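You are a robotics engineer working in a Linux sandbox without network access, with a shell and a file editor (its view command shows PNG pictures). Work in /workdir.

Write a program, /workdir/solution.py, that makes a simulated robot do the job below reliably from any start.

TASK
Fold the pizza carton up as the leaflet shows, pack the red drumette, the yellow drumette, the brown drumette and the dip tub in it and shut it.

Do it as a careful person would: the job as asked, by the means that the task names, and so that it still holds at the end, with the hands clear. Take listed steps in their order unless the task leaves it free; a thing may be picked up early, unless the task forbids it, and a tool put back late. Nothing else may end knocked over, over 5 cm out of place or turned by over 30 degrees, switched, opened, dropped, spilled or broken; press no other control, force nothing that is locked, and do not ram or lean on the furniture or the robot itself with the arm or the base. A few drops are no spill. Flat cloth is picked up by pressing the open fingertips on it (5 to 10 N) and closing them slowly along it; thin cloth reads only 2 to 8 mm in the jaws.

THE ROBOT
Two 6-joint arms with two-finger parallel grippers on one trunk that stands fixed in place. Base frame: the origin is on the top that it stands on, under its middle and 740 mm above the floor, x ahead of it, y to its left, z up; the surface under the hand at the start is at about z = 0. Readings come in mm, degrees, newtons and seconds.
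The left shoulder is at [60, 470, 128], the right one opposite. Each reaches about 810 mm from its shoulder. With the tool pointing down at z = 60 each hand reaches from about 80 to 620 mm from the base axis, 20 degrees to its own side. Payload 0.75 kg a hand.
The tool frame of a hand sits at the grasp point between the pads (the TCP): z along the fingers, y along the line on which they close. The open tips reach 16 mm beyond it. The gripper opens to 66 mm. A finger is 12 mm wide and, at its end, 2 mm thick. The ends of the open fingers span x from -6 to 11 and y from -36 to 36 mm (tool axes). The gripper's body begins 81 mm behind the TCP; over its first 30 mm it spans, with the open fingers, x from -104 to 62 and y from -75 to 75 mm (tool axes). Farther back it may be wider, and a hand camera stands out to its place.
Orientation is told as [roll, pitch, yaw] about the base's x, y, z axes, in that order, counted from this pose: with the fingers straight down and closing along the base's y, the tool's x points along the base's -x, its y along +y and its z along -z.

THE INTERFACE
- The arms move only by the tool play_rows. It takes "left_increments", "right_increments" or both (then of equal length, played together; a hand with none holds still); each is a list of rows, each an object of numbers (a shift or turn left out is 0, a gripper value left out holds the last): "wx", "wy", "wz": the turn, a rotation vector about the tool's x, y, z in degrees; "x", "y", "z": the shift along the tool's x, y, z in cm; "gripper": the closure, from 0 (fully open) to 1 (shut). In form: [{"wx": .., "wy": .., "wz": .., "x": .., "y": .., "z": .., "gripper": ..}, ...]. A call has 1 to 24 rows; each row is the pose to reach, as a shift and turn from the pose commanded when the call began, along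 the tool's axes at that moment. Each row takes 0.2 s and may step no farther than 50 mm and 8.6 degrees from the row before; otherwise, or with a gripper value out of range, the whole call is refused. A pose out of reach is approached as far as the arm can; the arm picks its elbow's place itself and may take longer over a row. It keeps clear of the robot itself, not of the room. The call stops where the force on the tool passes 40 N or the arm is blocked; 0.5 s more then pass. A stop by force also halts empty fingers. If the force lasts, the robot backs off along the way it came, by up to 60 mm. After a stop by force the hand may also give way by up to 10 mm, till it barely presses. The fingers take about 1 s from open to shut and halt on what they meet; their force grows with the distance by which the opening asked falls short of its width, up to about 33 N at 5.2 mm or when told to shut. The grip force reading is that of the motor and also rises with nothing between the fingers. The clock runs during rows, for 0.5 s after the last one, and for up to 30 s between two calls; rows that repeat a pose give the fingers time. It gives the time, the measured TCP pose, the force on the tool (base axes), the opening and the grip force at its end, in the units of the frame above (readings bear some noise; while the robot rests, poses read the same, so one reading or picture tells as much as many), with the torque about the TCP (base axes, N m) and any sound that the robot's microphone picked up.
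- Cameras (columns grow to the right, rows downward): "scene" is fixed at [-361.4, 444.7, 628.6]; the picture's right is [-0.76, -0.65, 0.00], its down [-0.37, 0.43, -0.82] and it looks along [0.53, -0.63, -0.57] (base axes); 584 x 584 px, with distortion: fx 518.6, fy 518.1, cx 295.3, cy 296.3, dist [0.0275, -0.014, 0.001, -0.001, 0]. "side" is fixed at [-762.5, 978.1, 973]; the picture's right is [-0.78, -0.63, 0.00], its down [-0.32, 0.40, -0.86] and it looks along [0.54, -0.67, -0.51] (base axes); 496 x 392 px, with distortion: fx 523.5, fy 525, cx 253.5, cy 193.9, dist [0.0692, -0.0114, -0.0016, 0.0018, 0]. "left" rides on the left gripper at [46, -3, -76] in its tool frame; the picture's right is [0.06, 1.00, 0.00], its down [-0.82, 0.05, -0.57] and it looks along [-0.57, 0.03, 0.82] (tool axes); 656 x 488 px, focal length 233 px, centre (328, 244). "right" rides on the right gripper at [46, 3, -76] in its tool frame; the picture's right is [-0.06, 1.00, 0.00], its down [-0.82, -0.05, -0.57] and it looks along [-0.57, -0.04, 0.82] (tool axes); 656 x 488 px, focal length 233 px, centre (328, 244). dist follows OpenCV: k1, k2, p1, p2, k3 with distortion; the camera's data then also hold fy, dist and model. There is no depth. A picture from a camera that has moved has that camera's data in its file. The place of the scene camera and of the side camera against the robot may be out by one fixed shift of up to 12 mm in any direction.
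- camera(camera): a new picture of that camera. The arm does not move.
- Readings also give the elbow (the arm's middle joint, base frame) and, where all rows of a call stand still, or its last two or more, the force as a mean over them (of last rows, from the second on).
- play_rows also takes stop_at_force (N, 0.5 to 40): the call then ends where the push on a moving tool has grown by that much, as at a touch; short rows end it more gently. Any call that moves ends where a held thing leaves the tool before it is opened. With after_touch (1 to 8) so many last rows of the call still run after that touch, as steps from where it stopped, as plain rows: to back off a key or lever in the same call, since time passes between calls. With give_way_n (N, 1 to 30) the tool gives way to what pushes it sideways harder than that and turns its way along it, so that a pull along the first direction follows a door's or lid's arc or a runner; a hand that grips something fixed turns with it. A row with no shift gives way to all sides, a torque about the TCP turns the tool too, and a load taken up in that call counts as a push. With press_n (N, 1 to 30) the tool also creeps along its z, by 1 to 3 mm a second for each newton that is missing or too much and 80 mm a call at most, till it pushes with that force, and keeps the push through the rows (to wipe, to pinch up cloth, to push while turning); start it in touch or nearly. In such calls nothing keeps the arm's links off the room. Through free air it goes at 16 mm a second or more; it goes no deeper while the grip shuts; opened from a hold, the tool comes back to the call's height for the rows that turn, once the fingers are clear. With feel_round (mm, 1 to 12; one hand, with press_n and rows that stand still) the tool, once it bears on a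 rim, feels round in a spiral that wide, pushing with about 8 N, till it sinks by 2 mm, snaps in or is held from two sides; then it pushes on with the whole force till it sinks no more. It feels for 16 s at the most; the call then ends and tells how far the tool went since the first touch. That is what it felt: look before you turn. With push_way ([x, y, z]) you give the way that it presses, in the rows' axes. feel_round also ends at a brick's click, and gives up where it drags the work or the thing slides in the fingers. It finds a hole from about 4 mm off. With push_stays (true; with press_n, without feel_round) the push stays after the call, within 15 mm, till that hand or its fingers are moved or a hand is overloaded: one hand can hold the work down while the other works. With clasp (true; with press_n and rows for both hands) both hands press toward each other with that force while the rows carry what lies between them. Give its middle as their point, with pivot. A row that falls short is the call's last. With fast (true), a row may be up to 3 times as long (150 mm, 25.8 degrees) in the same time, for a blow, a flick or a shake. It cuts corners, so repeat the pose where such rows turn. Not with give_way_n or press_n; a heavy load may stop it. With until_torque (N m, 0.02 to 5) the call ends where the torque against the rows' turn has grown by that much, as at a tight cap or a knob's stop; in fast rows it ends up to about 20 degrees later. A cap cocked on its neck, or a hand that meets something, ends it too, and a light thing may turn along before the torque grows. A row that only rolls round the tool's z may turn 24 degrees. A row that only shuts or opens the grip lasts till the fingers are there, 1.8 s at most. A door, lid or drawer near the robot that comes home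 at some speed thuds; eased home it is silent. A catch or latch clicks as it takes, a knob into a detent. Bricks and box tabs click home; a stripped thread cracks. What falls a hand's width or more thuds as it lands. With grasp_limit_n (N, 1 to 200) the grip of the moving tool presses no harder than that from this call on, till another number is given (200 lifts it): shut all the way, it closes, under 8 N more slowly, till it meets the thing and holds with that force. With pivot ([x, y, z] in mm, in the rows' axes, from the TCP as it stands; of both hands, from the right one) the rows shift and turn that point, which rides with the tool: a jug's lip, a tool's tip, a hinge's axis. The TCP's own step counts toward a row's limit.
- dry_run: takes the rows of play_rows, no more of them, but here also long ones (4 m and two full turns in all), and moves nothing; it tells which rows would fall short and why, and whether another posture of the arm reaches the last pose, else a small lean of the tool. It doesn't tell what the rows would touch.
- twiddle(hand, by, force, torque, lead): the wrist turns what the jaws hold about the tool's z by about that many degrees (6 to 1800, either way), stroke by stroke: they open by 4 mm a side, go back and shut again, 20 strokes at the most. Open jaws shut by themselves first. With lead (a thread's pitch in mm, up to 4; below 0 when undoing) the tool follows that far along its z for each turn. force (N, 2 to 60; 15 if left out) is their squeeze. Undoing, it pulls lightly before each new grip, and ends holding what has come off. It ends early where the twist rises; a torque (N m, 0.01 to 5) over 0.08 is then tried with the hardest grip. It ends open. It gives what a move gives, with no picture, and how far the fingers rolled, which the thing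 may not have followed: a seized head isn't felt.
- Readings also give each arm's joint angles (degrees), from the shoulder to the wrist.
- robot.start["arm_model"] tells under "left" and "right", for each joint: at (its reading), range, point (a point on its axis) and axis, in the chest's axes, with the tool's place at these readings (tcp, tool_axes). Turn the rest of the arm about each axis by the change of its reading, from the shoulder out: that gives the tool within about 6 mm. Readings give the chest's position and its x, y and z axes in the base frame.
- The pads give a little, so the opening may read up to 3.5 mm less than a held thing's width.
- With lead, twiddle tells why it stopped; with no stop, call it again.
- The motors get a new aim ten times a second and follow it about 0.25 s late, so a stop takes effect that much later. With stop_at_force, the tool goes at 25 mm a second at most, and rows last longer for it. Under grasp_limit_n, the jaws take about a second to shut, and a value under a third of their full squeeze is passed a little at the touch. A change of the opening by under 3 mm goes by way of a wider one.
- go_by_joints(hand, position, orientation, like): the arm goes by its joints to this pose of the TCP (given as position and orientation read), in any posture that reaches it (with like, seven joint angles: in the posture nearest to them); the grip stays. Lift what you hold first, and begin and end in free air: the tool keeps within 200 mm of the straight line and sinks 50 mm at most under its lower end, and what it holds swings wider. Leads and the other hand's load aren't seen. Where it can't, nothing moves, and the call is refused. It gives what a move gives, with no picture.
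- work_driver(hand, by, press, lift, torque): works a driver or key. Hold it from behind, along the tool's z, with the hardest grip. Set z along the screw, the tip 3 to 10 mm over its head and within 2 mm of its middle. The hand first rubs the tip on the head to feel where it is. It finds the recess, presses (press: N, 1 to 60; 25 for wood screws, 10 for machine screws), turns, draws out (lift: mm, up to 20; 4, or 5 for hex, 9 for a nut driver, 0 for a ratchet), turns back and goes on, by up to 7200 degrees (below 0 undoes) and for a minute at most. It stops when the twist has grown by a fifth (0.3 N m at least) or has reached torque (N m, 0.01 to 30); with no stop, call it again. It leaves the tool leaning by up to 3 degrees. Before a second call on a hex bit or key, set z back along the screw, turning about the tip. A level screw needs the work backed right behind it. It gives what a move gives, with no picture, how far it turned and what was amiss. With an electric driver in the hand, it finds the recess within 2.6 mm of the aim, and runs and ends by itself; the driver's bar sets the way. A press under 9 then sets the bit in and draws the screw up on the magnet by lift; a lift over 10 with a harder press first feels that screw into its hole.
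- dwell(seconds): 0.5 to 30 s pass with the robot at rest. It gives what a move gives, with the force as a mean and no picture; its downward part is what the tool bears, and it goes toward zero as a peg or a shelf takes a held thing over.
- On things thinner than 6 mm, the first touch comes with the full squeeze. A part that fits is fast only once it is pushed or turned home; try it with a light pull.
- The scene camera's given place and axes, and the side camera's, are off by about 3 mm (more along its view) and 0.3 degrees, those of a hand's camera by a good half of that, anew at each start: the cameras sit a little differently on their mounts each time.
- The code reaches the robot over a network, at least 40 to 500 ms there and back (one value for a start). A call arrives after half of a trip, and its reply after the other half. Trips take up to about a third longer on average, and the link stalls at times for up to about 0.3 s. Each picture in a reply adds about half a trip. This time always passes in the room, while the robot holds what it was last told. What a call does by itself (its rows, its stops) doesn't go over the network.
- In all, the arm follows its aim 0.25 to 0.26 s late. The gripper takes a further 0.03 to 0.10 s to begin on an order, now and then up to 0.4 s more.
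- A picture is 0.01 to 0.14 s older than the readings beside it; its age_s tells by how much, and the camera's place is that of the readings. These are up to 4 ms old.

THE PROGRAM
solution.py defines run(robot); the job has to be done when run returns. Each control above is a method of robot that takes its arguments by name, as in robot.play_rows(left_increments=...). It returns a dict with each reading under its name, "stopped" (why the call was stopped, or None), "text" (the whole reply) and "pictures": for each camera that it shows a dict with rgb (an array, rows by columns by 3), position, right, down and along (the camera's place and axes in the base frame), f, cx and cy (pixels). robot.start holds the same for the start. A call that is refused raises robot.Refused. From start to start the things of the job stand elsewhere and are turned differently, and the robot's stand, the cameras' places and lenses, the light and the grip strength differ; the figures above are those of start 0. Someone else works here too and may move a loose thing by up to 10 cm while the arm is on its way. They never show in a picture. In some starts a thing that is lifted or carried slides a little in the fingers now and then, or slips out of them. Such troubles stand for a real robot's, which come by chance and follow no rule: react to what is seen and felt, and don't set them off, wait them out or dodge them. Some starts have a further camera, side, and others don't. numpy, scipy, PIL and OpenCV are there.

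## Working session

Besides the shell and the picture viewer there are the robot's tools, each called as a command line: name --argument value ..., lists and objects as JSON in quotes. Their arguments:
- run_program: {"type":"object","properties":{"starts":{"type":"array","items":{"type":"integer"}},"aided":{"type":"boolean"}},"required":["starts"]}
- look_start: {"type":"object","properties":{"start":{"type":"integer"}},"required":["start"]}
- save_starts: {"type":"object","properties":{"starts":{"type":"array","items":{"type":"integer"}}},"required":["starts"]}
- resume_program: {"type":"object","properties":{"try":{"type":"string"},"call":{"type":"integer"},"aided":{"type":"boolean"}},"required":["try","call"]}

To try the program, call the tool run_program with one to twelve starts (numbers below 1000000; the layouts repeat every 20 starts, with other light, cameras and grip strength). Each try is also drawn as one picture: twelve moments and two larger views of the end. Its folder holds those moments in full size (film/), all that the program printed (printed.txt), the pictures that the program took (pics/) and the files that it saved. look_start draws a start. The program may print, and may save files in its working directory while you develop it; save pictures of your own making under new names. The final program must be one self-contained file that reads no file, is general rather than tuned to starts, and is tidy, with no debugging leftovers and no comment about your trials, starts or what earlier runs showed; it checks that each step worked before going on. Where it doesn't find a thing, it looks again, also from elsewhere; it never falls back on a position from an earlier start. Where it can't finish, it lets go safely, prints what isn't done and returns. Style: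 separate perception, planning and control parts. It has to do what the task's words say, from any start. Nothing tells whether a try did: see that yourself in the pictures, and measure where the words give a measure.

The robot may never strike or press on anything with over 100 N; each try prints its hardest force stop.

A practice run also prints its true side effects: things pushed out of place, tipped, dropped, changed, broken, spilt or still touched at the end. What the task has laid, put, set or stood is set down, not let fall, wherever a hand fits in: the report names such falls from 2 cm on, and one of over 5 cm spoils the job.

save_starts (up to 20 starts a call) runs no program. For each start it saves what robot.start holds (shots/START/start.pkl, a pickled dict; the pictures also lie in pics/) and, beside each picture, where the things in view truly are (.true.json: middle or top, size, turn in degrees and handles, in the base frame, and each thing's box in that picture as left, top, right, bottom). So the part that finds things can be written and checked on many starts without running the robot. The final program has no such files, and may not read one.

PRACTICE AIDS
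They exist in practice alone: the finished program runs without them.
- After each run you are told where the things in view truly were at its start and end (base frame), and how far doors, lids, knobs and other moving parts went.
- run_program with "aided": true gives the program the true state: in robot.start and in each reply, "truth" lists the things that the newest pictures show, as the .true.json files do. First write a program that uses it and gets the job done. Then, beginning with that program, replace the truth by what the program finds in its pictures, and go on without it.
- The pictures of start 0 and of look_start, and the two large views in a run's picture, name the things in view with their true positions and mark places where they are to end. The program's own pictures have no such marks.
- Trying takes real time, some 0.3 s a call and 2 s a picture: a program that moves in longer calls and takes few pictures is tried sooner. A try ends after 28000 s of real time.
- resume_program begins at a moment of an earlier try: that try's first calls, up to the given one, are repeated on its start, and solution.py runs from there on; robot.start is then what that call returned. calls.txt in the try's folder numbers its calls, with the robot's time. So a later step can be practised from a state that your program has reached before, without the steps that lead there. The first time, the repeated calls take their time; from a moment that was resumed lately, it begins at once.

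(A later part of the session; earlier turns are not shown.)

```bash
cd /workdir && cat p/a_geo.py p/b_model.py
```

```text
"""Folds the pizza carton, packs the three drumettes and the dip tub in it and shuts it.

Parts: geometry, models (arm and carton), perception, planning, control, skills, the job.
Lengths are in mm, angles in degrees, forces in N; poses are 4x4 matrices.
"""
import itertools
from typing import Callable, NamedTuple

import cv2
import numpy as np
from scipy import ndimage, sparse
from scipy.sparse import csgraph
from scipy.spatial.transform import Rotation

# ======================================================================================
# Geometry
# ======================================================================================

inv = np.linalg.inv
norm = np.linalg.norm
X, Y, Z = np.eye(3)


def sin(deg):
    return np.sin(np.radians(deg))


def cos(deg):
    return np.cos(np.radians(deg))


def atan2(y, x):
    return np.degrees(np.arctan2(y, x))


def wrap(deg):
    return (deg + 180.0) % 360.0 - 180.0


def turn(axis, deg):
    """Rotation matrix about an axis; an array of angles gives an array of matrices."""
    k = np.asarray(axis, float) / norm(axis)
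    cross = np.array([[0, -k[2], k[1]], [k[2], 0, -k[0]], [-k[1], k[0], 0]])
    deg = np.asarray(deg, float)[..., None, None]
    return np.eye(3) + sin(deg) * cross + (1 - cos(deg)) * cross @ cross


def rotvec(rot):
    return Rotation.from_matrix(rot).as_rotvec(degrees=True)


def from_rotvec(vec):
    return Rotation.from_rotvec(vec, degrees=True).as_matrix()


def pose(point=(0, 0, 0), rot=np.eye(3)):
    point = np.asarray(point, float)
    out = np.zeros(np.broadcast_shapes(point.shape[:-1], rot.shape[:-2]) + (4, 4))
    out[..., :3, :3], out[..., :3, 3], out[..., 3, 3] = rot, point, 1
    return out


def flat_pose(place):
    """Pose of a thing on the table from its (x, y, yaw)."""
    place = np.asarray(place, float)
    return pose(place * [1, 1, 0], turn(Z, place[..., 2]))


def apply(frame, points):
    points = np.asarray(points, float)
    if points.ndim == 1:
        return frame[..., :3, :3] @ points + frame[..., :3, 3]
    return points @ np.swapaxes(frame[..., :3, :3], -1, -2) + frame[..., None, :3, 3]


def shifted(frame, shift):
    return pose(shift) @ frame


def blend(a, b, share):
    rot = a[:3, :3] @ from_rotvec(rotvec(a[:3, :3].T @ b[:3, :3]) * share)
    return pose(a[:3, 3] + (b[:3, 3] - a[:3, 3]) * share, rot)


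class Trouble(Exception):
    """A step did not work out."""


# ======================================================================================
# Models: the arms
# ======================================================================================

HANDS = ("left", "right")
OTHER = {"left": "right", "right": "left"}
MIRROR = {"left": -1.0, "right": 1.0}
SHOULDER = {"left": np.array([60, 470, 127.9]), "right": np.array([60, -470, 127.9])}
UPPER_ARM, FOREARM, HAND_LENGTH, ELBOW_KINK = 305.9, 300.0, 199.7, 11.31
JOINT_RANGE = np.array([[-175, 175], [-104, 70], [2, 178], [-175, 175], [8, 126], [-175, 175.0]])
WRIST_TO_TOOL = turn(Y, 90)
TOOL_DOWN = np.diag([-1.0, 1.0, -1.0])
FULL_OPENING = 66.0
FINGERTIP = np.array([3.0, 0.0, 15.5])

# Balls (x, y, z, radius in the tool frame) that cover the gripper, the open fingers first.
FINGER_BALLS = 4
GRIPPER_BALLS = np.array([
    [3, -34, 8, 8], [3, 34, 8, 8], [0, -40, -32, 22], [0, 40, -32, 22],
    [-20, -64, -86, 14], [-20, 64, -86, 14], [16, -64, -86, 14], [16, 64, -86, 14],
    [0, -36, -75, 28], [0, 36, -75, 28], [52, 0, -82, 14], [-82, 0, -120, 34], [-8, 0, -120, 40],
    [0, 0, -160, 38], [0, 0, -200, 38]], float)


def arm_chain(hand, q):
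    """Tool pose, and a point on and the direction of each joint's axis."""
    side, shoulder = MIRROR[hand], SHOULDER[hand]
    waist = turn(Z, side * q[0])
    elbow = shoulder + waist @ turn(Y, q[1] + ELBOW_KINK) @ (UPPER_ARM * Z)
    fore = waist @ turn(Y, q[1] + q[2] - 90)
    wrist = elbow + fore @ (FOREARM * X)
    rolled = fore @ turn(X, side * q[3])
    pitched = rolled @ turn(Y, q[4])
    end = pitched @ turn(X, side * q[5])
    tool = pose(wrist + end @ (HAND_LENGTH * X), end @ WRIST_TO_TOOL)
    points = np.array([shoulder, shoulder, elbow, wrist, wrist, wrist])
    axes = np.array([side * Z, waist[:, 1], waist[:, 1], side * fore[:, 0], rolled[:, 1], side * pitched[:, 0]])
    return tool, points, axes


def tool_pose(hand, q):
    return arm_chain(hand, q)[0]


def joints_for(hand, tool):
    """Joint angles (elbow up) for any array of tool poses; NaN where out of reach."""
    side = MIRROR[hand]
    end = tool[..., :3, :3] @ WRIST_TO_TOOL.T
    wrist = tool[..., :3, 3] - end[..., 0] * HAND_LENGTH - SHOULDER[hand]
    waist = atan2(wrist[..., 1], wrist[..., 0])
    out, height, span = np.hypot(wrist[..., 0], wrist[..., 1]), wrist[..., 2], norm(wrist, axis=-1)
    bend = (UPPER_ARM ** 2 + span ** 2 - FOREARM ** 2) / (2 * UPPER_ARM * span)
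    upper = atan2(out, height) - np.degrees(np.arccos(np.where(np.abs(bend) < 0.995, bend, np.nan)))
    slope = atan2(UPPER_ARM * cos(upper) - height, out - UPPER_ARM * sin(upper))
    m = np.swapaxes(turn(Z, waist) @ turn(Y, slope), -1, -2) @ end
    return np.stack([side * waist, upper - ELBOW_KINK, slope + 90 - upper + ELBOW_KINK,
                     side * atan2(m[..., 1, 0], -m[..., 2, 0]), np.degrees(np.arccos(np.clip(m[..., 0, 0], -1, 1))),
                     side * atan2(m[..., 0, 1], m[..., 0, 2])], -1)


def joint_margin(q):
    """Degrees left to the nearest joint limit."""
    return np.nan_to_num(np.minimum(q - JOINT_RANGE[:, 0], JOINT_RANGE[:, 1] - q).min(-1), nan=-99.0)


def arm_balls(hand, tool, q):
    """Middles and radii of balls that cover the gripper, the forearm and the elbow."""
    heading, upper = MIRROR[hand] * q[..., 0], q[..., 1] + ELBOW_KINK
    elbow = SHOULDER[hand] + UPPER_ARM * np.stack([cos(heading) * sin(upper), sin(heading) * sin(upper), cos(upper)], -1)
    gripper = apply(tool, GRIPPER_BALLS[:, :3])
    wrist = gripper[..., -1:, :]
    forearm = wrist + (elbow[..., None, :] - wrist) * np.array([0.2, 0.4, 0.6, 0.8, 1.0])[:, None]
    return np.concatenate([gripper, forearm], -2), np.r_[GRIPPER_BALLS[:, 3], np.full(5, 36.0)]


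def joint_lag(hand, q, way):
    """How far the soft joints rest behind their aim: sag, and friction against their last way."""
    tool, points, axes = arm_chain(hand, q)
    masses = ((points[2], 0.5, 2), (points[3], 0.5, 3), ((points[3] + tool[:3, 3]) / 2, 1.0, 6))
    load = np.array([sum(mass * np.cross(at - points[j], -Z) @ axes[j] for at, mass, joints in masses if j < joints)
                     for j in range(6)]) / 600
    friction = np.array([0.17, 0.37, 0.18, 0.13, 0.24, 0.23]) + np.array([0, 0.54, 0.34, 0, 0, 0]) * np.abs(load)
    return np.array([0, -1, -0.5, -2.5, -0.7, 0]) * load + way * friction


def joint_spring(hand, q, force, at):
    """How far the joints' aim has to lead for the tool's point `at` to exert a force."""
    tool, points, axes = arm_chain(hand, q)
    torque = (np.cross((apply(tool, at) - points) / 1000, force) * axes).sum(1)
    return np.array([0.44, 0.21, 0.22, 0.55, 0.25, 2.2]) * torque


def pointing(yaw, lean=0.0, towards=0.0):
    """Tool pointing down and turned by yaw, with its body leaning to the heading `towards`."""
    return turn(Z, towards) @ turn(Y, lean) @ turn(Z, yaw - towards) @ TOOL_DOWN


def with_tip_at(point, rot, sideways=0.0):
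    """Tool pose that puts the fingertips' middle (or a point beside it, along y) at a point."""
    return pose(np.asarray(point, float) - rot @ (FINGERTIP + sideways * Y), rot)


# ======================================================================================
# Models: the carton
# ======================================================================================
# Its frame lies on the table under the middle of the bottom, y towards the lid. A panel is
# given by its parent, a point on its crease, the way it points when flat, and its outline.

CARD = 3.0


def _band(half_width, y0, y1):
    return [(-half_width, y0), (half_width, y0), (half_width, y1), (-half_width, y1)]


def _panels():
    panels = {
        "bottom": (None, (0, 0), 0, _band(91.5, -86.5, 86.5)),
        "front wall": ("bottom", (0, -86.5), -90, _band(91.5, -134.5, -86.5)),
        "wall top": ("front wall", (0, -134.5), -90, _band(88, -141.2, -134.5)),
        "inner wall": ("wall top", (0, -141.2), -90, _band(88, -186.5, -141.2)),
        "back wall": ("bottom", (0, 86.5), 90, _band(91.5, 86.5, 134.5)),
        "lid": ("back wall", (0, 134.5), 90, _band(86.5, 134.5, 298.3)),
        "flap": ("lid", (0, 298.3), 90, [(-82, 298.3), (82, 298.3), (71, 336), (-71, 336)]),
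    }
    for name, sign in (("right", 1), ("left", -1)):
        for part, parent, crease, heading, outline in (
                ("side", "bottom", (91.5, 0), 0, [(91.5, -83.2), (139.5, -83.2), (139.5, 83.2), (91.5, 83.2)]),
                ("front ear", f"{name} side", (116, -83.2), -90,
                 [(94.5, -83.2), (138.5, -83.2), (138.5, -121), (129, -142), (94.5, -142)]),
                ("back ear", f"{name} side", (116, 83.2), 90,
                 [(94.5, 83.2), (138.5, 83.2), (138.5, 119), (129, 138.5), (94.5, 138.5)]),
                ("wing", "lid", (86.5, 232), 0, [(86.5, 141), (98, 146), (112, 162), (124, 186), (124, 278), (86.5, 294)])):
            panels[f"{name} {part}"] = (parent, (sign * crease[0], crease[1]), heading if heading or sign > 0 else 180,
                                        [(sign * x, y) for x, y in outline])
    return {name: dict(parent=parent, crease=flat_pose([*crease, heading]), outline=np.array(outline, float))
            for name, (parent, crease, heading, outline) in panels.items()}


PANELS = _panels()
PANEL_WIDTH = {"left side": 48.0, "right side": 48.0, "left wing": 37.5, "right wing": 37.5, "flap": 37.7,
               "inner wall": 45.3}


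def panel_frames(angles):
    """For each panel, the pose that takes its points from the flat blank to the folded one."""
    frames = {}
    for name, panel in PANELS.items():
        hinge = shifted(panel["crease"], CARD / 2 * Z)
        fold = hinge @ pose(rot=turn(-Y, angles.get(name, 0.0))) @ inv(hinge)
        frames[name] = frames[panel["parent"]] @ fold if panel["parent"] else np.eye(4)
    return frames


def carton_points(*shapes):
    """Points spread over the carton, in its frame, as it is folded in any of these shapes."""
    points = []
    for frames in map(panel_frames, shapes):
        for name, panel in PANELS.items():
            corners = np.c_[panel["outline"], np.full(len(panel["outline"]), CARD / 2)]
            rim = np.vstack([np.linspace(a, b, int(np.ceil(norm(a - b) / 24)), endpoint=False)
                             for a, b in zip(corners, np.roll(corners, 1, 0))])
            shares = (1.0, 0.7, 0.35) if name == "lid" else (1.0,)
            points += [apply(frames[name], rim * share + corners.mean(0) * (1 - share)) for share in shares]
    points = np.vstack(points)
    return points[np.unique(np.round(points / 9), axis=0, return_index=True)[1]]


def springs_back_to(folded):
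    """The angle that a crease keeps after it was folded this far."""
    return max(0.0, 0.62 * (folded - 12.0))
```

```bash
cd /workdir && cat p/c_state.py p/d_plan.py
```

```text
# ======================================================================================
# Perception: what is known of the arms' errors and of the carton's place
# ======================================================================================


def read_tool(reply, hand):
    rot = Rotation.from_euler("xyz", reply[f"{hand}_orientation"], degrees=True).as_matrix()
    return pose(reply[f"{hand}_position"], rot @ TOOL_DOWN)


def read_camera(picture):
    axes = np.c_[picture["right"], picture["down"], picture["along"]]
    return pose(picture["position"], Rotation.from_matrix(axes).as_matrix())


class Estimate:
    """Kalman filter over each arm's errors (joint offsets, camera shift, base shift) and the carton's place."""

    ARM_SPREAD = [0.5, 0.4, 0.4, 2.5, 0.7, 3.0, 1.2, 1.2, 1.5, 2.0, 2.0, 1.0]
    PLACE = slice(24, 27)

    def __init__(self, start):
        self.mount = {hand: inv(read_tool(start, hand)) @ read_camera(start["pictures"][hand]) for hand in HANDS}
        self.x = np.zeros(27)
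        self.cov = np.diag(np.array(self.ARM_SPREAD * 2 + [30.0, 30.0, 10.0]) ** 2)
        self.angles = dict.fromkeys(PANELS, 0.0)

    @property
    def place(self):
        return self.x[self.PLACE].copy()

    @property
    def carton(self):
        return flat_pose(self.place)

    def errors(self, hand, x=None):
        first = 12 * HANDS.index(hand)
        return np.split((self.x if x is None else x)[first:first + 12], [6, 9])

    def tool(self, hand, q, x=None):
        """True pose of the tool at these joint readings."""
        offsets, _, base = self.errors(hand, x)
        return shifted(tool_pose(hand, q + offsets), base)

    def joints(self, hand, tool):
        """Joint readings at which the tool truly has this pose."""
        offsets, _, base = self.errors(hand)
        return joints_for(hand, shifted(tool, -base)) - offsets

    def camera(self, hand, q, x=None):
        return self.tool(hand, q, x) @ shifted(self.mount[hand], self.errors(hand, x)[1])

    def move_carton(self, place, mm, deg):
        """The carton is thought to have gone to this place, give or take so much."""
        self.x[self.PLACE] = place
        self.cov[self.PLACE, self.PLACE] += np.diag([mm, mm, deg]) ** 2

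    def update(self, slopes, miss, noise):
        spread = slopes @ self.cov @ slopes.T + noise
        gain = self.cov @ slopes.T @ inv(spread)
        self.x = self.x + gain @ miss
        self.cov = self.cov - gain @ spread @ gain.T

    def touch(self, hand, q, tip, level):
        """Takes in that a fingertip rests at this height. Tells by how much it was thought to be higher."""
        def height(x):
            return apply(self.tool(hand, q, x), tip)[2]
        slopes = np.array([[(height(self.x + 0.01 * way) - height(self.x)) / 0.01 for way in np.eye(len(self.x))]])
        miss = height(self.x) - level
        base_height = 12 * HANDS.index(hand) + 11
        self.cov[base_height, base_height] += 1.0
        self.update(slopes, np.array([-miss]), np.array([[0.04]]))
        return miss


# ======================================================================================
# Planning: room for the carton and the arms
# ======================================================================================
# A solid is a function that gives the distance of points from it.


def upright(outside, top):
    def gap(points):
        out, above = outside(points[..., :2]), points[..., 2] - top
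        return np.hypot(np.maximum(out, 0), np.maximum(above, 0)) + np.minimum(np.maximum(out, above), 0)
    return gap


def post(middle, radius, top):
    return upright(lambda xy: np.hypot(xy[..., 0] - middle[0], xy[..., 1] - middle[1]) - radius, top)


def block(place, size):
    back = inv(flat_pose(place))

    def outside(xy):
        over = np.abs(xy @ back[:2, :2].T + back[:2, 3]) - np.array(size[:2]) / 2
        return np.hypot(*np.moveaxis(np.maximum(over, 0), -1, 0)) + np.minimum(over.max(-1), 0)
    return upright(outside, size[2])


def easel(place, size):
    """A block whose face slopes back, along its y, from its foot to its top."""
    box, frame = block(place, size), flat_pose(place)
    normal = frame[:3, :3] @ [0, -size[2], size[1]] / np.hypot(size[1], size[2])
    foot = apply(frame, [0, -size[1] / 2, 0])
    return lambda points: np.maximum(box(points), (points - foot) @ normal)


TRUNK = [post((0, 0), 52, 45), post((0, 0), 36, 100), post((0, 0), 20, 900)]
ARM_FEET = [solid for at in SHOULDER.values()
            for solid in (post(at, 108, 75), post(at, 62, 170), block((-50, at[1], 0), (190, 204, 75)))]
TABLE_EDGE = -45.0
AT_EASE = {"joint": 12.0, "gap": 16.0}


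class Option(NamedTuple):
    """A way for one hand to do a step: its telling tool poses as a function of the carton's poses."""
    hand: str
    tools: Callable
    how: object = None
    cost: float = 0.0


def fixed_to_carton(hand, tools, how=None, cost=0.0):
    return Option(hand, lambda cartons: cartons[..., None, :, :] @ np.array(tools), how, cost)


def leaning_home(hand, tips, yaw, lean, how=None, cost=0.0):
    """Fingertips at points of the carton, the tool turned and leaning with respect to the way to its shoulder."""
    def tools(cartons):
        points = apply(cartons, tips)
        way = SHOULDER[hand] - points.mean(-2)
        heading = atan2(way[..., 1], way[..., 0])
        rot = pointing(heading + 180 + yaw, lean, heading)[..., None, :, :]
        return pose(points - rot @ FINGERTIP, rot)
    return Option(hand, tools, how, cost + lean)


class Need(NamedTuple):
    """What a step needs: room for the carton's points, one of the options and, if any, one of the helpers."""
    points: np.ndarray
    options: list
    helpers: list = None
    fits: Callable = None  # whether an option goes with a helper


class Plan(NamedTuple):
    way: np.ndarray  # the carton's places, from where it is to where the step is done
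    option: Option
    helper: Option
    ease: float


def ball_gap(a, b):
    """Least gap between two sets of balls."""
    (middles_a, radii_a), (middles_b, radii_b) = a, b
    apart = norm(middles_a[..., :, None, :] - middles_b[..., None, :, :], axis=-1)
    return (apart - radii_a[:, None] - radii_b).min((-1, -2))


class Room:
    """The things on the table that the carton and the arms have to keep clear of."""

    def __init__(self):
        self.things = {}

    def gap(self, points, but=()):
        solids = TRUNK + ARM_FEET + [solid for name, solid in self.things.items() if name not in but]
        return np.min([solid(points) for solid in solids], 0)

    def carton_gap(self, cartons, points):
        """Flat card slides under the robot's feet, but not under loose things."""
        gaps = [np.full(cartons.shape[:-2], 99.0)]
        gaps += [solid(apply(cartons, points)).min(-1) for solid in self.things.values()]
        raised = points[points[:, 2] > 2 * CARD]
        if len(raised):
            gaps += [solid(apply(cartons, raised)).min(-1) for solid in TRUNK + ARM_FEET]
        return np.min(gaps, 0)

    def ease(self, hand, tools, but=()):
        """1 where an arm takes a row of poses with room to spare; under 0 where it can't."""
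        q = joints_for(hand, tools)
        ease = np.minimum(joint_margin(q).min(-1) / AT_EASE["joint"], 1.0)
        ease[np.abs(np.diff(q, axis=-2)).max((-1, -2), initial=0) > 120] = -1
        some = ease > 0
        middles, radii = arm_balls(hand, tools[some], q[some])
        gaps = (self.gap(middles, but) - radii).min((-1, -2), initial=99)
        over_table = middles[..., :2, 0].min((-1, -2), initial=99) - TABLE_EDGE
        ease[some] = np.minimum(ease[some], np.minimum(gaps, over_table) / AT_EASE["gap"])
        return ease

    def best(self, need, places, costs, least):
        """(cost, place's number, option, helper, ease) of the cheapest way to meet a need at one of these places."""
        cartons = flat_pose(places)
        room = np.minimum(self.carton_gap(cartons, need.points) / AT_EASE["gap"], 1.0)
        usable = np.nonzero(room >= least)[0]
        cartons, room = cartons[usable], room[usable]

        def rate(options):
            ease = np.minimum([self.ease(option.hand, option.tools(cartons)) for option in options], room)
            price = np.array([[option.cost] for option in options]) + 250 * (1 - ease)
            return ease, np.where(ease >= least, price, np.inf)

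        if not len(usable) or not need.options:
            return None
        ease, price = rate(need.options)
        price = price + costs[usable]
        if not need.helpers:
            i, n = np.unravel_index(price.argmin(), price.shape)
            return (price[i, n], usable[n], need.options[i], None, ease[i, n]) if price[i, n] < np.inf else None
        helper_ease, helper_price = rate(need.helpers)
        found = None
        for n in np.argsort(price.min(0) + helper_price.min(0))[:60]:
            pairs = price[:, n, None] + helper_price[None, :, n]
            if pairs.min() >= (found[0] if found else np.inf):
                break
            working = {i: _balls(need.options[i], cartons[n]) for i in np.nonzero(price[:, n] < np.inf)[0]}
            helping = {j: _balls(need.helpers[j], cartons[n]) for j in np.nonzero(helper_price[:, n] < np.inf)[0]}
            for i, j in zip(*np.unravel_index(np.argsort(pairs, axis=None), pairs.shape)):
                if pairs[i, j] >= (found[0] if found else np.inf):
                    break
                option, helper = need.options[i], need.helpers[j]
                if option.hand != helper.hand and (need.fits is None or need.fits(option, helper)):
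                    apart = min(ball_gap(working[i], helping[j]) / (2 * AT_EASE["gap"]), 1.0)
                    total = pairs[i, j] + 250 * (1 - apart)
                    if apart >= least and total < (found[0] if found else np.inf):
                        found = (total, usable[n], option, helper, min(ease[i, n], helper_ease[j, n], apart))
        return found

    def _ways(self, place, points, turnable):
        """A lattice of places round the carton, with the cost of getting to each and the place before it."""
        axes = [place[0] + 15 * np.arange(-22, 23), place[1] + 15 * np.arange(-30, 31),
                place[2] + 10 * (np.arange(-14, 15) if turnable else np.zeros(1))]
        axes = [axis[((axis >= low) & (axis <= high)) | (np.abs(axis - at) <= max(low - at, at - high) + 0.1)]
                for axis, at, (low, high) in zip(axes, place, ((20, 340), (-330, 150), (-999, 999)))]
        places = np.stack(np.meshgrid(*axes, indexing="ij"), -1)
        number = np.arange(places[..., 0].size).reshape(places.shape[:3])
        places = places.reshape(-1, 3)
        here = norm(places - place, axis=1).argmin()
        gap = np.concatenate([self.carton_gap(flat_pose(part), points) for part in np.array_split(places, 20)])
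        toll = np.where(gap >= min(6.0, gap[here] - 0.5), 15 * (1 + np.clip(20 - gap, 0, 30) / 5), np.inf)
        a = np.concatenate([np.delete(number, -1, axis).ravel() for axis in range(3)])
        b = np.concatenate([np.delete(number, 0, axis).ravel() for axis in range(3)])
        free = np.isfinite(toll[a] + toll[b])
        graph = sparse.coo_matrix((np.maximum(toll[a], toll[b])[free], (a[free], b[free])), (len(places),) * 2)
        return (places, *csgraph.dijkstra(graph, directed=False, indices=here, return_predecessors=True))

    def plan(self, need, place, points, turnable):
        """Where and how a step is best done; None if nowhere."""
        found = self.best(need, place[None], np.zeros(1), 0.55)
        if found:
            return Plan(place[None], *found[2:])
        places, costs, before = self._ways(place, points, turnable)
        order = np.argsort(costs)[:np.isfinite(costs).sum()]
        for least in (0.75, 0.3):
            for batch in np.array_split(order, max(1, len(order) // 400)):
                if found and found[0] < 0.3 * costs[batch[0]] + 40:
                    break
                better = self.best(need, places[batch], 0.3 * costs[batch], least)
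                if better and (not found or better[0] < found[0]):
                    found = (better[0], batch[better[1]], *better[2:])
            if found:
                way = [found[1]]
                while before[way[0]] >= 0:
                    way.insert(0, before[way[0]])
                return Plan(places[way], *found[2:])
        return None

    def leg(self, way, points, holds):
        """The longest straight move along a way that one of the holds can make: (places, hold)."""
        least = min(8.0, self.carton_gap(flat_pose(way), points).min() - 0.5)
        for end in way[:0:-1]:
            places = np.linspace(way[0], end, int(norm((end - way[0]) * [1, 1, 3]) / 12) + 2)
            cartons = flat_pose(places)
            if self.carton_gap(cartons, points).min() >= least:
                eases = [self.ease(hold.hand, hold.tools(cartons).reshape(1, -1, 4, 4))[0] for hold in holds]
                prices = [hold.cost + 250 * (1 - ease) if ease > 0.4 else np.inf for hold, ease in zip(holds, eases)]
                if min(prices) < np.inf:
                    return places, holds[int(np.argmin(prices))]
        raise Trouble("no hand can move the carton")

    def route(self, hand, start, goal, balls, but=()):
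        """Joint angles that lead an arm from start to goal, clear of everything and of these balls."""
        def gaps(qs):
            middles, radii = arm_balls(hand, np.array([tool_pose(hand, q) for q in qs]), qs)
            free = np.minimum(self.gap(middles, but), middles[..., 2]) - radii
            return np.minimum(free.min(-1), ball_gap((middles, radii), balls))

        def gap(route):
            corners = [start, *route]
            return gaps(np.vstack([np.linspace(a, b, int(np.abs(b - a)[:3].max() / 2 + np.abs(b - a)[3:].max() / 6) + 2)
                                   for a, b in zip(corners, corners[1:])])).min()

        def raised(q, height):
            for back in (0, 40, 90):
                tool = tool_pose(hand, q)
                home = (SHOULDER[hand] - tool[:3, 3]) * [1, 1, 0]
                higher = joints_for(hand, shifted(tool, height * Z + back * home / norm(home)))
                if joint_margin(higher) > 4:
                    return higher
            return q + [0, -height / 8, 0, 0, 0, 0]

        wanted = min(25.0, gaps(np.array([start, goal])).min() - 2)
        routes = [[goal]] + [[raised(start, height), raised(goal, height), goal] for height in (50, 110, 190)]
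        for height in (60, 150):
            a, b = raised(start, height), raised(goal, height)
            for tucked in ([-10, 75, 60], [-35, 85, 90]):
                a2, b2 = (np.r_[q[0], tucked[:2], 0, tucked[2], q[5]] for q in (a, b))
                routes += [[a, (a2 + b2) / 2, b, goal], [a, a2, b2, b, goal]]
        found = []
        for route in routes:
            found.append(gap(route))
            if found[-1] >= wanted:
                return route
        if max(found) > min(5.0, wanted - 4):
            return routes[int(np.argmax(found))]
        raise Trouble(f"no free way for the {hand} hand")


def _balls(option, carton):
    tools = option.tools(carton)
    middles, radii = arm_balls(option.hand, tools, joints_for(option.hand, tools))
    return middles.reshape(-1, 3), np.tile(radii, len(tools))
```

```bash
cd /workdir && cat p/e_arms.py p/f_move.py
```

```text
# ======================================================================================
# Control: the arms
# ======================================================================================


class Step(NamedTuple):
    """A pose, an opening and a downward push to go to; what is None stays as it is."""
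    pose: np.ndarray = None
    opening: float = None
    push: float = None
    speed: float = 25.0  # mm a row
    spin: float = 6.0  # degrees a row


def rows_between(a, b, speed, spin):
    """How many rows it takes from one pose to another."""
    way = max(norm(b[:3, 3] - a[:3, 3]) / speed, norm(rotvec(a[:3, :3].T @ b[:3, :3])) / spin)
    return max(1, int(np.ceil(way - 1e-6)))


class Arm:
    """What an arm was last told."""

    def __init__(self, hand, reply):
        self.told = read_tool(reply, hand)
        self.q = joints_for(hand, self.told)
        self.way = np.zeros(6)
        self.opening = FULL_OPENING
        self.push = 0.0
        self.bearing = 0.0  # the finger that carries the push: -1, 1, or 0 for both
        self.anchored = False


class Arms:
    """Moves the tools along true poses: allows for the arms' errors, their sag, friction and give."""

    def __init__(self, robot, estimate):
        self.robot, self.estimate, self.reply = robot, estimate, robot.start
        self.arm = {hand: Arm(hand, robot.start) for hand in HANDS}
        self.heard = []

    def reading(self, hand, what):
        return self.reply[f"{hand}_{what}"]

    def joints(self, hand):
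        return joints_for(hand, read_tool(self.reply, hand))

    def tool(self, hand):
        return self.estimate.tool(hand, self.joints(hand))

    def goal(self, hand):
        return self.estimate.tool(hand, self.arm[hand].q)

    def anchor(self, hand):
        """Rows count from the pose last commanded; a move by joints makes that pose a known one."""
        arm = self.arm[hand]
        arm.way = np.zeros(6)
        aim = arm.q + joint_lag(hand, arm.q, arm.way)
        arm.told = tool_pose(hand, aim)
        angles = Rotation.from_matrix(arm.told[:3, :3] @ TOOL_DOWN).as_euler("xyz", degrees=True)
        self.reply = self.robot.go_by_joints(hand=hand, position=arm.told[:3, 3].tolist(), orientation=angles.tolist(),
                                             like=np.insert(aim, 2, 0.0).tolist())
        arm.anchored = True

    def _samples(self, hand, steps):
        """(tool pose, opening, push) for each row."""
        arm, rows = self.arm[hand], []
        last = (self.goal(hand), arm.opening, arm.push)
        for step in steps:
            goal = tuple(old if new is None else new for old, new in zip(last, step))
            count = max(rows_between(last[0], goal[0], step.speed, step.spin),
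                        int(np.ceil(max((goal[2] - last[2]) / 6, (last[2] - goal[2]) / 12))))
            for share in np.arange(1, count + 1) / count:
                opening = last[1] + (goal[1] - last[1]) * share if last[1] > 0 and goal[1] > 0 else goal[1]
                rows.append((blend(last[0], goal[0], share), opening, last[2] + (goal[2] - last[2]) * share))
            last = goal
        return rows

    def _aims(self, hand, samples):
        """(pose to command, opening) for each row, from what the arm was last told on."""
        arm = self.arm[hand]
        aims = [(arm.told, arm.opening)]
        for tool, opening, push in samples:
            q = self.estimate.joints(hand, tool)
            arm.way = np.clip(arm.way + (q - arm.q) / 0.15, -1, 1)
            width = opening if opening > 0 else self.reading(hand, "opening")
            give = joint_spring(hand, q, -push * Z, FINGERTIP + arm.bearing * width / 2 * Y)
            arm.told = tool_pose(hand, q + joint_lag(hand, q, arm.way) + give)
            arm.q, arm.opening, arm.push = q, opening, push
            aims.append((arm.told, opening))
        return aims

    @staticmethod
    def _rows(aims):
        rows = []
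        for (_, before), (tool, opening) in zip(aims, aims[1:]):
            change = inv(aims[0][0]) @ tool
            row = dict(zip(("wx", "wy", "wz", "x", "y", "z"), np.r_[rotvec(change[:3, :3]), change[:3, 3] / 10].tolist()))
            if abs(opening - before) > 1e-6:
                row["gripper"] = float(np.clip(1 - opening / FULL_OPENING, 0, 1))
            rows.append(row)
        return rows

    def move(self, paths, **options):
        """Plays {hand: steps} together."""
        samples = {hand: self._samples(hand, steps) for hand, steps in paths.items()}
        count = max(map(len, samples.values()))
        for hand, rows in samples.items():
            rows += rows[-1:] * (count - len(rows))
            if joint_margin(self.estimate.joints(hand, np.array([row[0] for row in rows]))).min() < 0.5:
                raise Trouble(f"the {hand} hand can't reach")
        aims = {hand: self._aims(hand, rows) for hand, rows in samples.items()}
        for i in range(count, 0, -1):
            parts = max(rows_between(rows[i - 1][0], rows[i][0], 48, 8.3) for rows in aims.values())
            for rows in aims.values():
                rows[i:i] = [(blend(rows[i - 1][0], rows[i][0], k / parts), rows[i][1]) for k in range(1, parts)]
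        for first in range(0, len(aims[next(iter(aims))]) - 1, 24):
            rows = {f"{hand}_increments": self._rows(aims[hand][first:first + 25]) for hand in paths}
            self.reply = self.robot.play_rows(**rows, **options)
            self.note()
            if self.reply["stopped"]:
                for hand in paths:
                    arm = self.arm[hand]
                    arm.told, arm.q, arm.push, arm.anchored = read_tool(self.reply, hand), self.joints(hand), 0.0, False
                    arm.opening = max(self.reading(hand, "opening"), 0.1)
                raise Trouble(self.reply["stopped"])

    def fingertip(self, hand):
        """The tip that carries the push, in the tool's frame."""
        return FINGERTIP + self.arm[hand].bearing * self.reading(hand, "opening") / 2 * Y

    def land(self, hand, steps, level):
        """Ends these steps with a light touch on a surface at this height, and learns the arm's error from it."""
        for push in (5.0, 9.0, 13.0, 17.0, 21.0, 25.0):
            self.move({hand: steps + [Step(push=push), Step()]})
            if self.reading(hand, "wrist_force")[2] > 5.5:
                return self.estimate.touch(hand, self.joints(hand), self.fingertip(hand), level)
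            steps = []
        raise Trouble(f"the {hand} hand finds nothing to rest on")

    def push_for(self, hand, force):
        """The push to ask for next, so that the hand comes to press with this force."""
        return max(0.0, self.arm[hand].push + np.clip(0.6 * (force - self.reading(hand, "wrist_force")[2]), -9, 9))

    def bear(self, hand, force):
        """Presses down where the hand rests, with about this force."""
        for _ in range(6):
            if abs(self.reading(hand, "wrist_force")[2] - force) < 3:
                return
            self.move({hand: [Step(push=self.push_for(hand, force)), Step()]})

    def press_to(self, hand, step, most):
        """Takes a short step down against what resists it, pushing as hard as needed up to `most`. Tells if it got there."""
        force = self.reading(hand, "wrist_force")[2]
        push = max(0.0, self.arm[hand].push - 3 - max(0.0, force - most + 10))
        for _ in range(8):
            self.move({hand: [step._replace(push=push), Step()]})
            if apply(self.tool(hand), self.fingertip(hand))[2] - apply(self.goal(hand), self.fingertip(hand))[2] < 4:
                return True
            if self.reading(hand, "wrist_force")[2] > most - 2:
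                break
            push = self.push_for(hand, most + 4)
        return False

    def note(self):
        pass

    def follow(self, hand, route, opening=None):
        """Goes through free air through these poses, straight in the joints' space."""
        if not self.arm[hand].anchored:
            self.anchor(hand)
        steps, last = [], self.arm[hand].q
        for q in (self.estimate.joints(hand, tool) for tool in route):
            for count in itertools.count(1):
                tools = [self.estimate.tool(hand, between) for between in np.linspace(last, q, count + 1)]
                if all(rows_between(a, b, 38, 7.2) == 1 for a, b in zip(tools, tools[1:])):
                    break
            steps += [Step(tool, opening, speed=45, spin=8) for tool in tools[1:]]
            last = q
        self.move({hand: steps})


# ======================================================================================
# Skills: getting about, and moving the carton
# ======================================================================================

PARKING = {"left": pose((210, 330, 270), pointing(-40)), "right": pose((230, -620, 330), pointing(-40))}
SIDES = ("right side", "left side")


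def crease_frame(name, angles, along=0.0):
    """On a panel's crease, at the underside of its parent: x across the crease, z to the inside."""
    return panel_frames(angles)[PANELS[name]["parent"]] @ PANELS[name]["crease"] @ pose(along * Y)


def astride(frame, flip, angle, depth, sway=0.0):
    """Fingers on both sides of a panel at this angle, their tips so far from its crease."""
    panel = frame @ pose(CARD / 2 * Z, turn(-Y, angle - 90))
    return panel @ with_tip_at(depth * Z, turn(X, sway) @ pointing(90 * flip))


class Worker:
    """The two arms and the eyes in their room."""

    def __init__(self, arms, eyes, room):
        self.arms, self.eyes, self.room, self.estimate = arms, eyes, room, arms.estimate
        self.angles = self.estimate.angles
        self.parked = dict.fromkeys(HANDS, False)

    def move(self, hand, steps, **options):
        self.arms.move({hand: steps}, **options)

    def reach(self, hand, tool, opening=None, but=()):
        """Takes a hand through free air to a pose."""
        other = OTHER[hand]
        middles, radii = arm_balls(other, self.arms.goal(other), self.arms.arm[other].q)
        card = apply(self.estimate.carton, carton_points(self.angles))
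        balls = np.vstack([middles, card]), np.r_[radii + 10, np.full(len(card), 4.0)]
        goal = joints_for(hand, tool)
        if joint_margin(goal) < 1:
            raise Trouble(f"the {hand} hand can't reach")
        route = self.room.route(hand, joints_for(hand, self.arms.goal(hand)), goal, balls, but)
        self.parked[hand] = False
        self.arms.follow(hand, [tool_pose(hand, q) for q in route], opening)

    def park(self, hand):
        if not self.parked[hand]:
            self.reach(hand, PARKING[hand])
            self.parked[hand] = True

    def rise(self, hand, height=70.0, opening=None):
        self.move(hand, [Step(push=0), Step(shifted(self.arms.goal(hand), height * Z), opening)])

    def back_off(self):
        """Frees the hands from whatever they are in, and has a fresh look."""
        for hand in HANDS:
            if apply(self.arms.goal(hand), FINGERTIP)[2] < 70:
                wider = min(FULL_OPENING, max(self.arms.reading(hand, "opening") + 12, 26))
                self.move(hand, [Step(opening=wider, push=0), Step(), Step(self.arms.goal(hand) @ pose(-25 * Z), speed=8)])
                self.rise(hand, 55)
        self.eyes.expect(self.estimate.place, 20, 8)
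        self.eyes.check("right")

    def persist(self, what, done, action, tries):
        """Repeats an action till it is seen to have worked."""
        for _ in range(tries):
            if done():
                return
            try:
                action()
            except Trouble as trouble:
                print(f"{what}: {trouble}")
                self.back_off()
        if not done():
            raise Trouble(f"{what} isn't done")

    def rests(self, spots):
        """Ways to rest the fingertips on flat card, at any of these spots."""
        return [leaning_home(hand, [(x, y, CARD + 75), (x, y, CARD)], yaw, lean, "rest")
                for hand in HANDS for x, y in spots for yaw in (-90, 0, 90)
                for lean in ((0, 20, 35) if hand == "left" else (0, 20))]

    def flat_spots(self):
        spots = [(0, 0), (-35, -35), (35, -35), (-35, 35), (35, 35)]
        if max(self.angles[name] for name in ("front wall", "wall top", "inner wall")) < 5:
            spots += [(-55, -165), (55, -165), (0, -120)]
        if self.angles["back wall"] < 5:
            spots += [(0, 190)]
        return spots

    def clear_of_carton(self, option, shape):
        """Whether the gripper's body stays off the carton, as it lies now and is folded so."""
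        middles = apply(option.tools(self.estimate.carton), GRIPPER_BALLS[FINGER_BALLS:, :3])
        card = apply(self.estimate.carton, carton_points(shape))
        return ball_gap((middles, GRIPPER_BALLS[FINGER_BALLS:, 3]), (card, np.zeros(len(card)))).min() > 3

    def holds(self, upright=False):
        """A standing side is a handle; till there is one, the blank is slid with the fingertips."""
        holds = []
        for name in SIDES:
            if self.angles[name] > 55:
                for hand, flip, along, sway in itertools.product(HANDS, (1, -1), (0, -55, 55), (0, -25, 25)):
                    frame, angle = crease_frame(name, self.angles, along), min(self.angles[name] + 8, 90)
                    tools = [astride(frame, flip, angle, depth, sway) for depth in (85, 24)]
                    tools += [astride(frame, flip, 91, 24, sway)] * upright
                    holds.append(fixed_to_carton(hand, tools, name, abs(sway) + abs(along) / 3))
        return [hold for hold in holds or self.rests(self.flat_spots()) if self.clear_of_carton(hold, self.angles)]

    def rest_on(self, option, force, spread=12):
        """Puts the fingertips down on the card and presses."""
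        hand, (above, down) = option.hand, option.tools(self.estimate.carton)
        self.reach(hand, above, spread)
        self.arms.arm[hand].bearing = 0
        self.arms.land(hand, [Step(shifted(down, 9 * Z)), Step(down, speed=3)], CARD)
        self.move(hand, [Step(down, push=0.6 * force)])
        self.arms.bear(hand, force)

    def take_hold(self, hold):
        """Grips a standing wall."""
        hand = hold.hand
        self.reach(hand, hold.tools(self.estimate.carton)[0], 34)
        self.eyes.check(hand)
        above, down, *_ = hold.tools(self.estimate.carton)
        self.move(hand, [Step(above), Step(down, speed=12), Step(opening=0), Step()], grasp_limit_n=200)

    def let_go(self, hand):
        tool = self.arms.goal(hand)
        self.move(hand, [Step(opening=26, push=0), Step(tool @ pose(-60 * Z), speed=15)])

    def slide(self, places, hold):
        """Moves the carton over the table, through these places."""
        hand, tools = hold.hand, hold.tools(flat_pose(places))
        self.park(OTHER[hand])
        if hold.how == "rest":
            self.rest_on(hold, 12)
            self.move(hand, [Step(tool, speed=14) for tool in tools[1:, 1]] + [Step()])
            self.rise(hand)
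        else:
            self.take_hold(hold)
            self.move(hand, [Step(tool, speed=14, spin=4) for tool in tools[1:, 1]] + [Step()])
            self.let_go(hand)
        self.eyes.expect(places[-1], 5, 3)
        self.eyes.check(hand)

    def prepare(self, need):
        """Brings the carton to where a step can be done, and tells how."""
        for _ in range(8):
            points, holds = carton_points(self.angles), self.holds()
            plan = self.room.plan(need, self.estimate.place, points, holds[0].how != "rest")
            if plan is None:
                raise Trouble("there is no room for the next step")
            if len(plan.way) == 1:
                if plan.helper is None:
                    self.park(OTHER[plan.option.hand])
                return plan
            self.slide(*self.room.leg(plan.way, points, holds))
        raise Trouble("the carton doesn't come to where it is needed")
```

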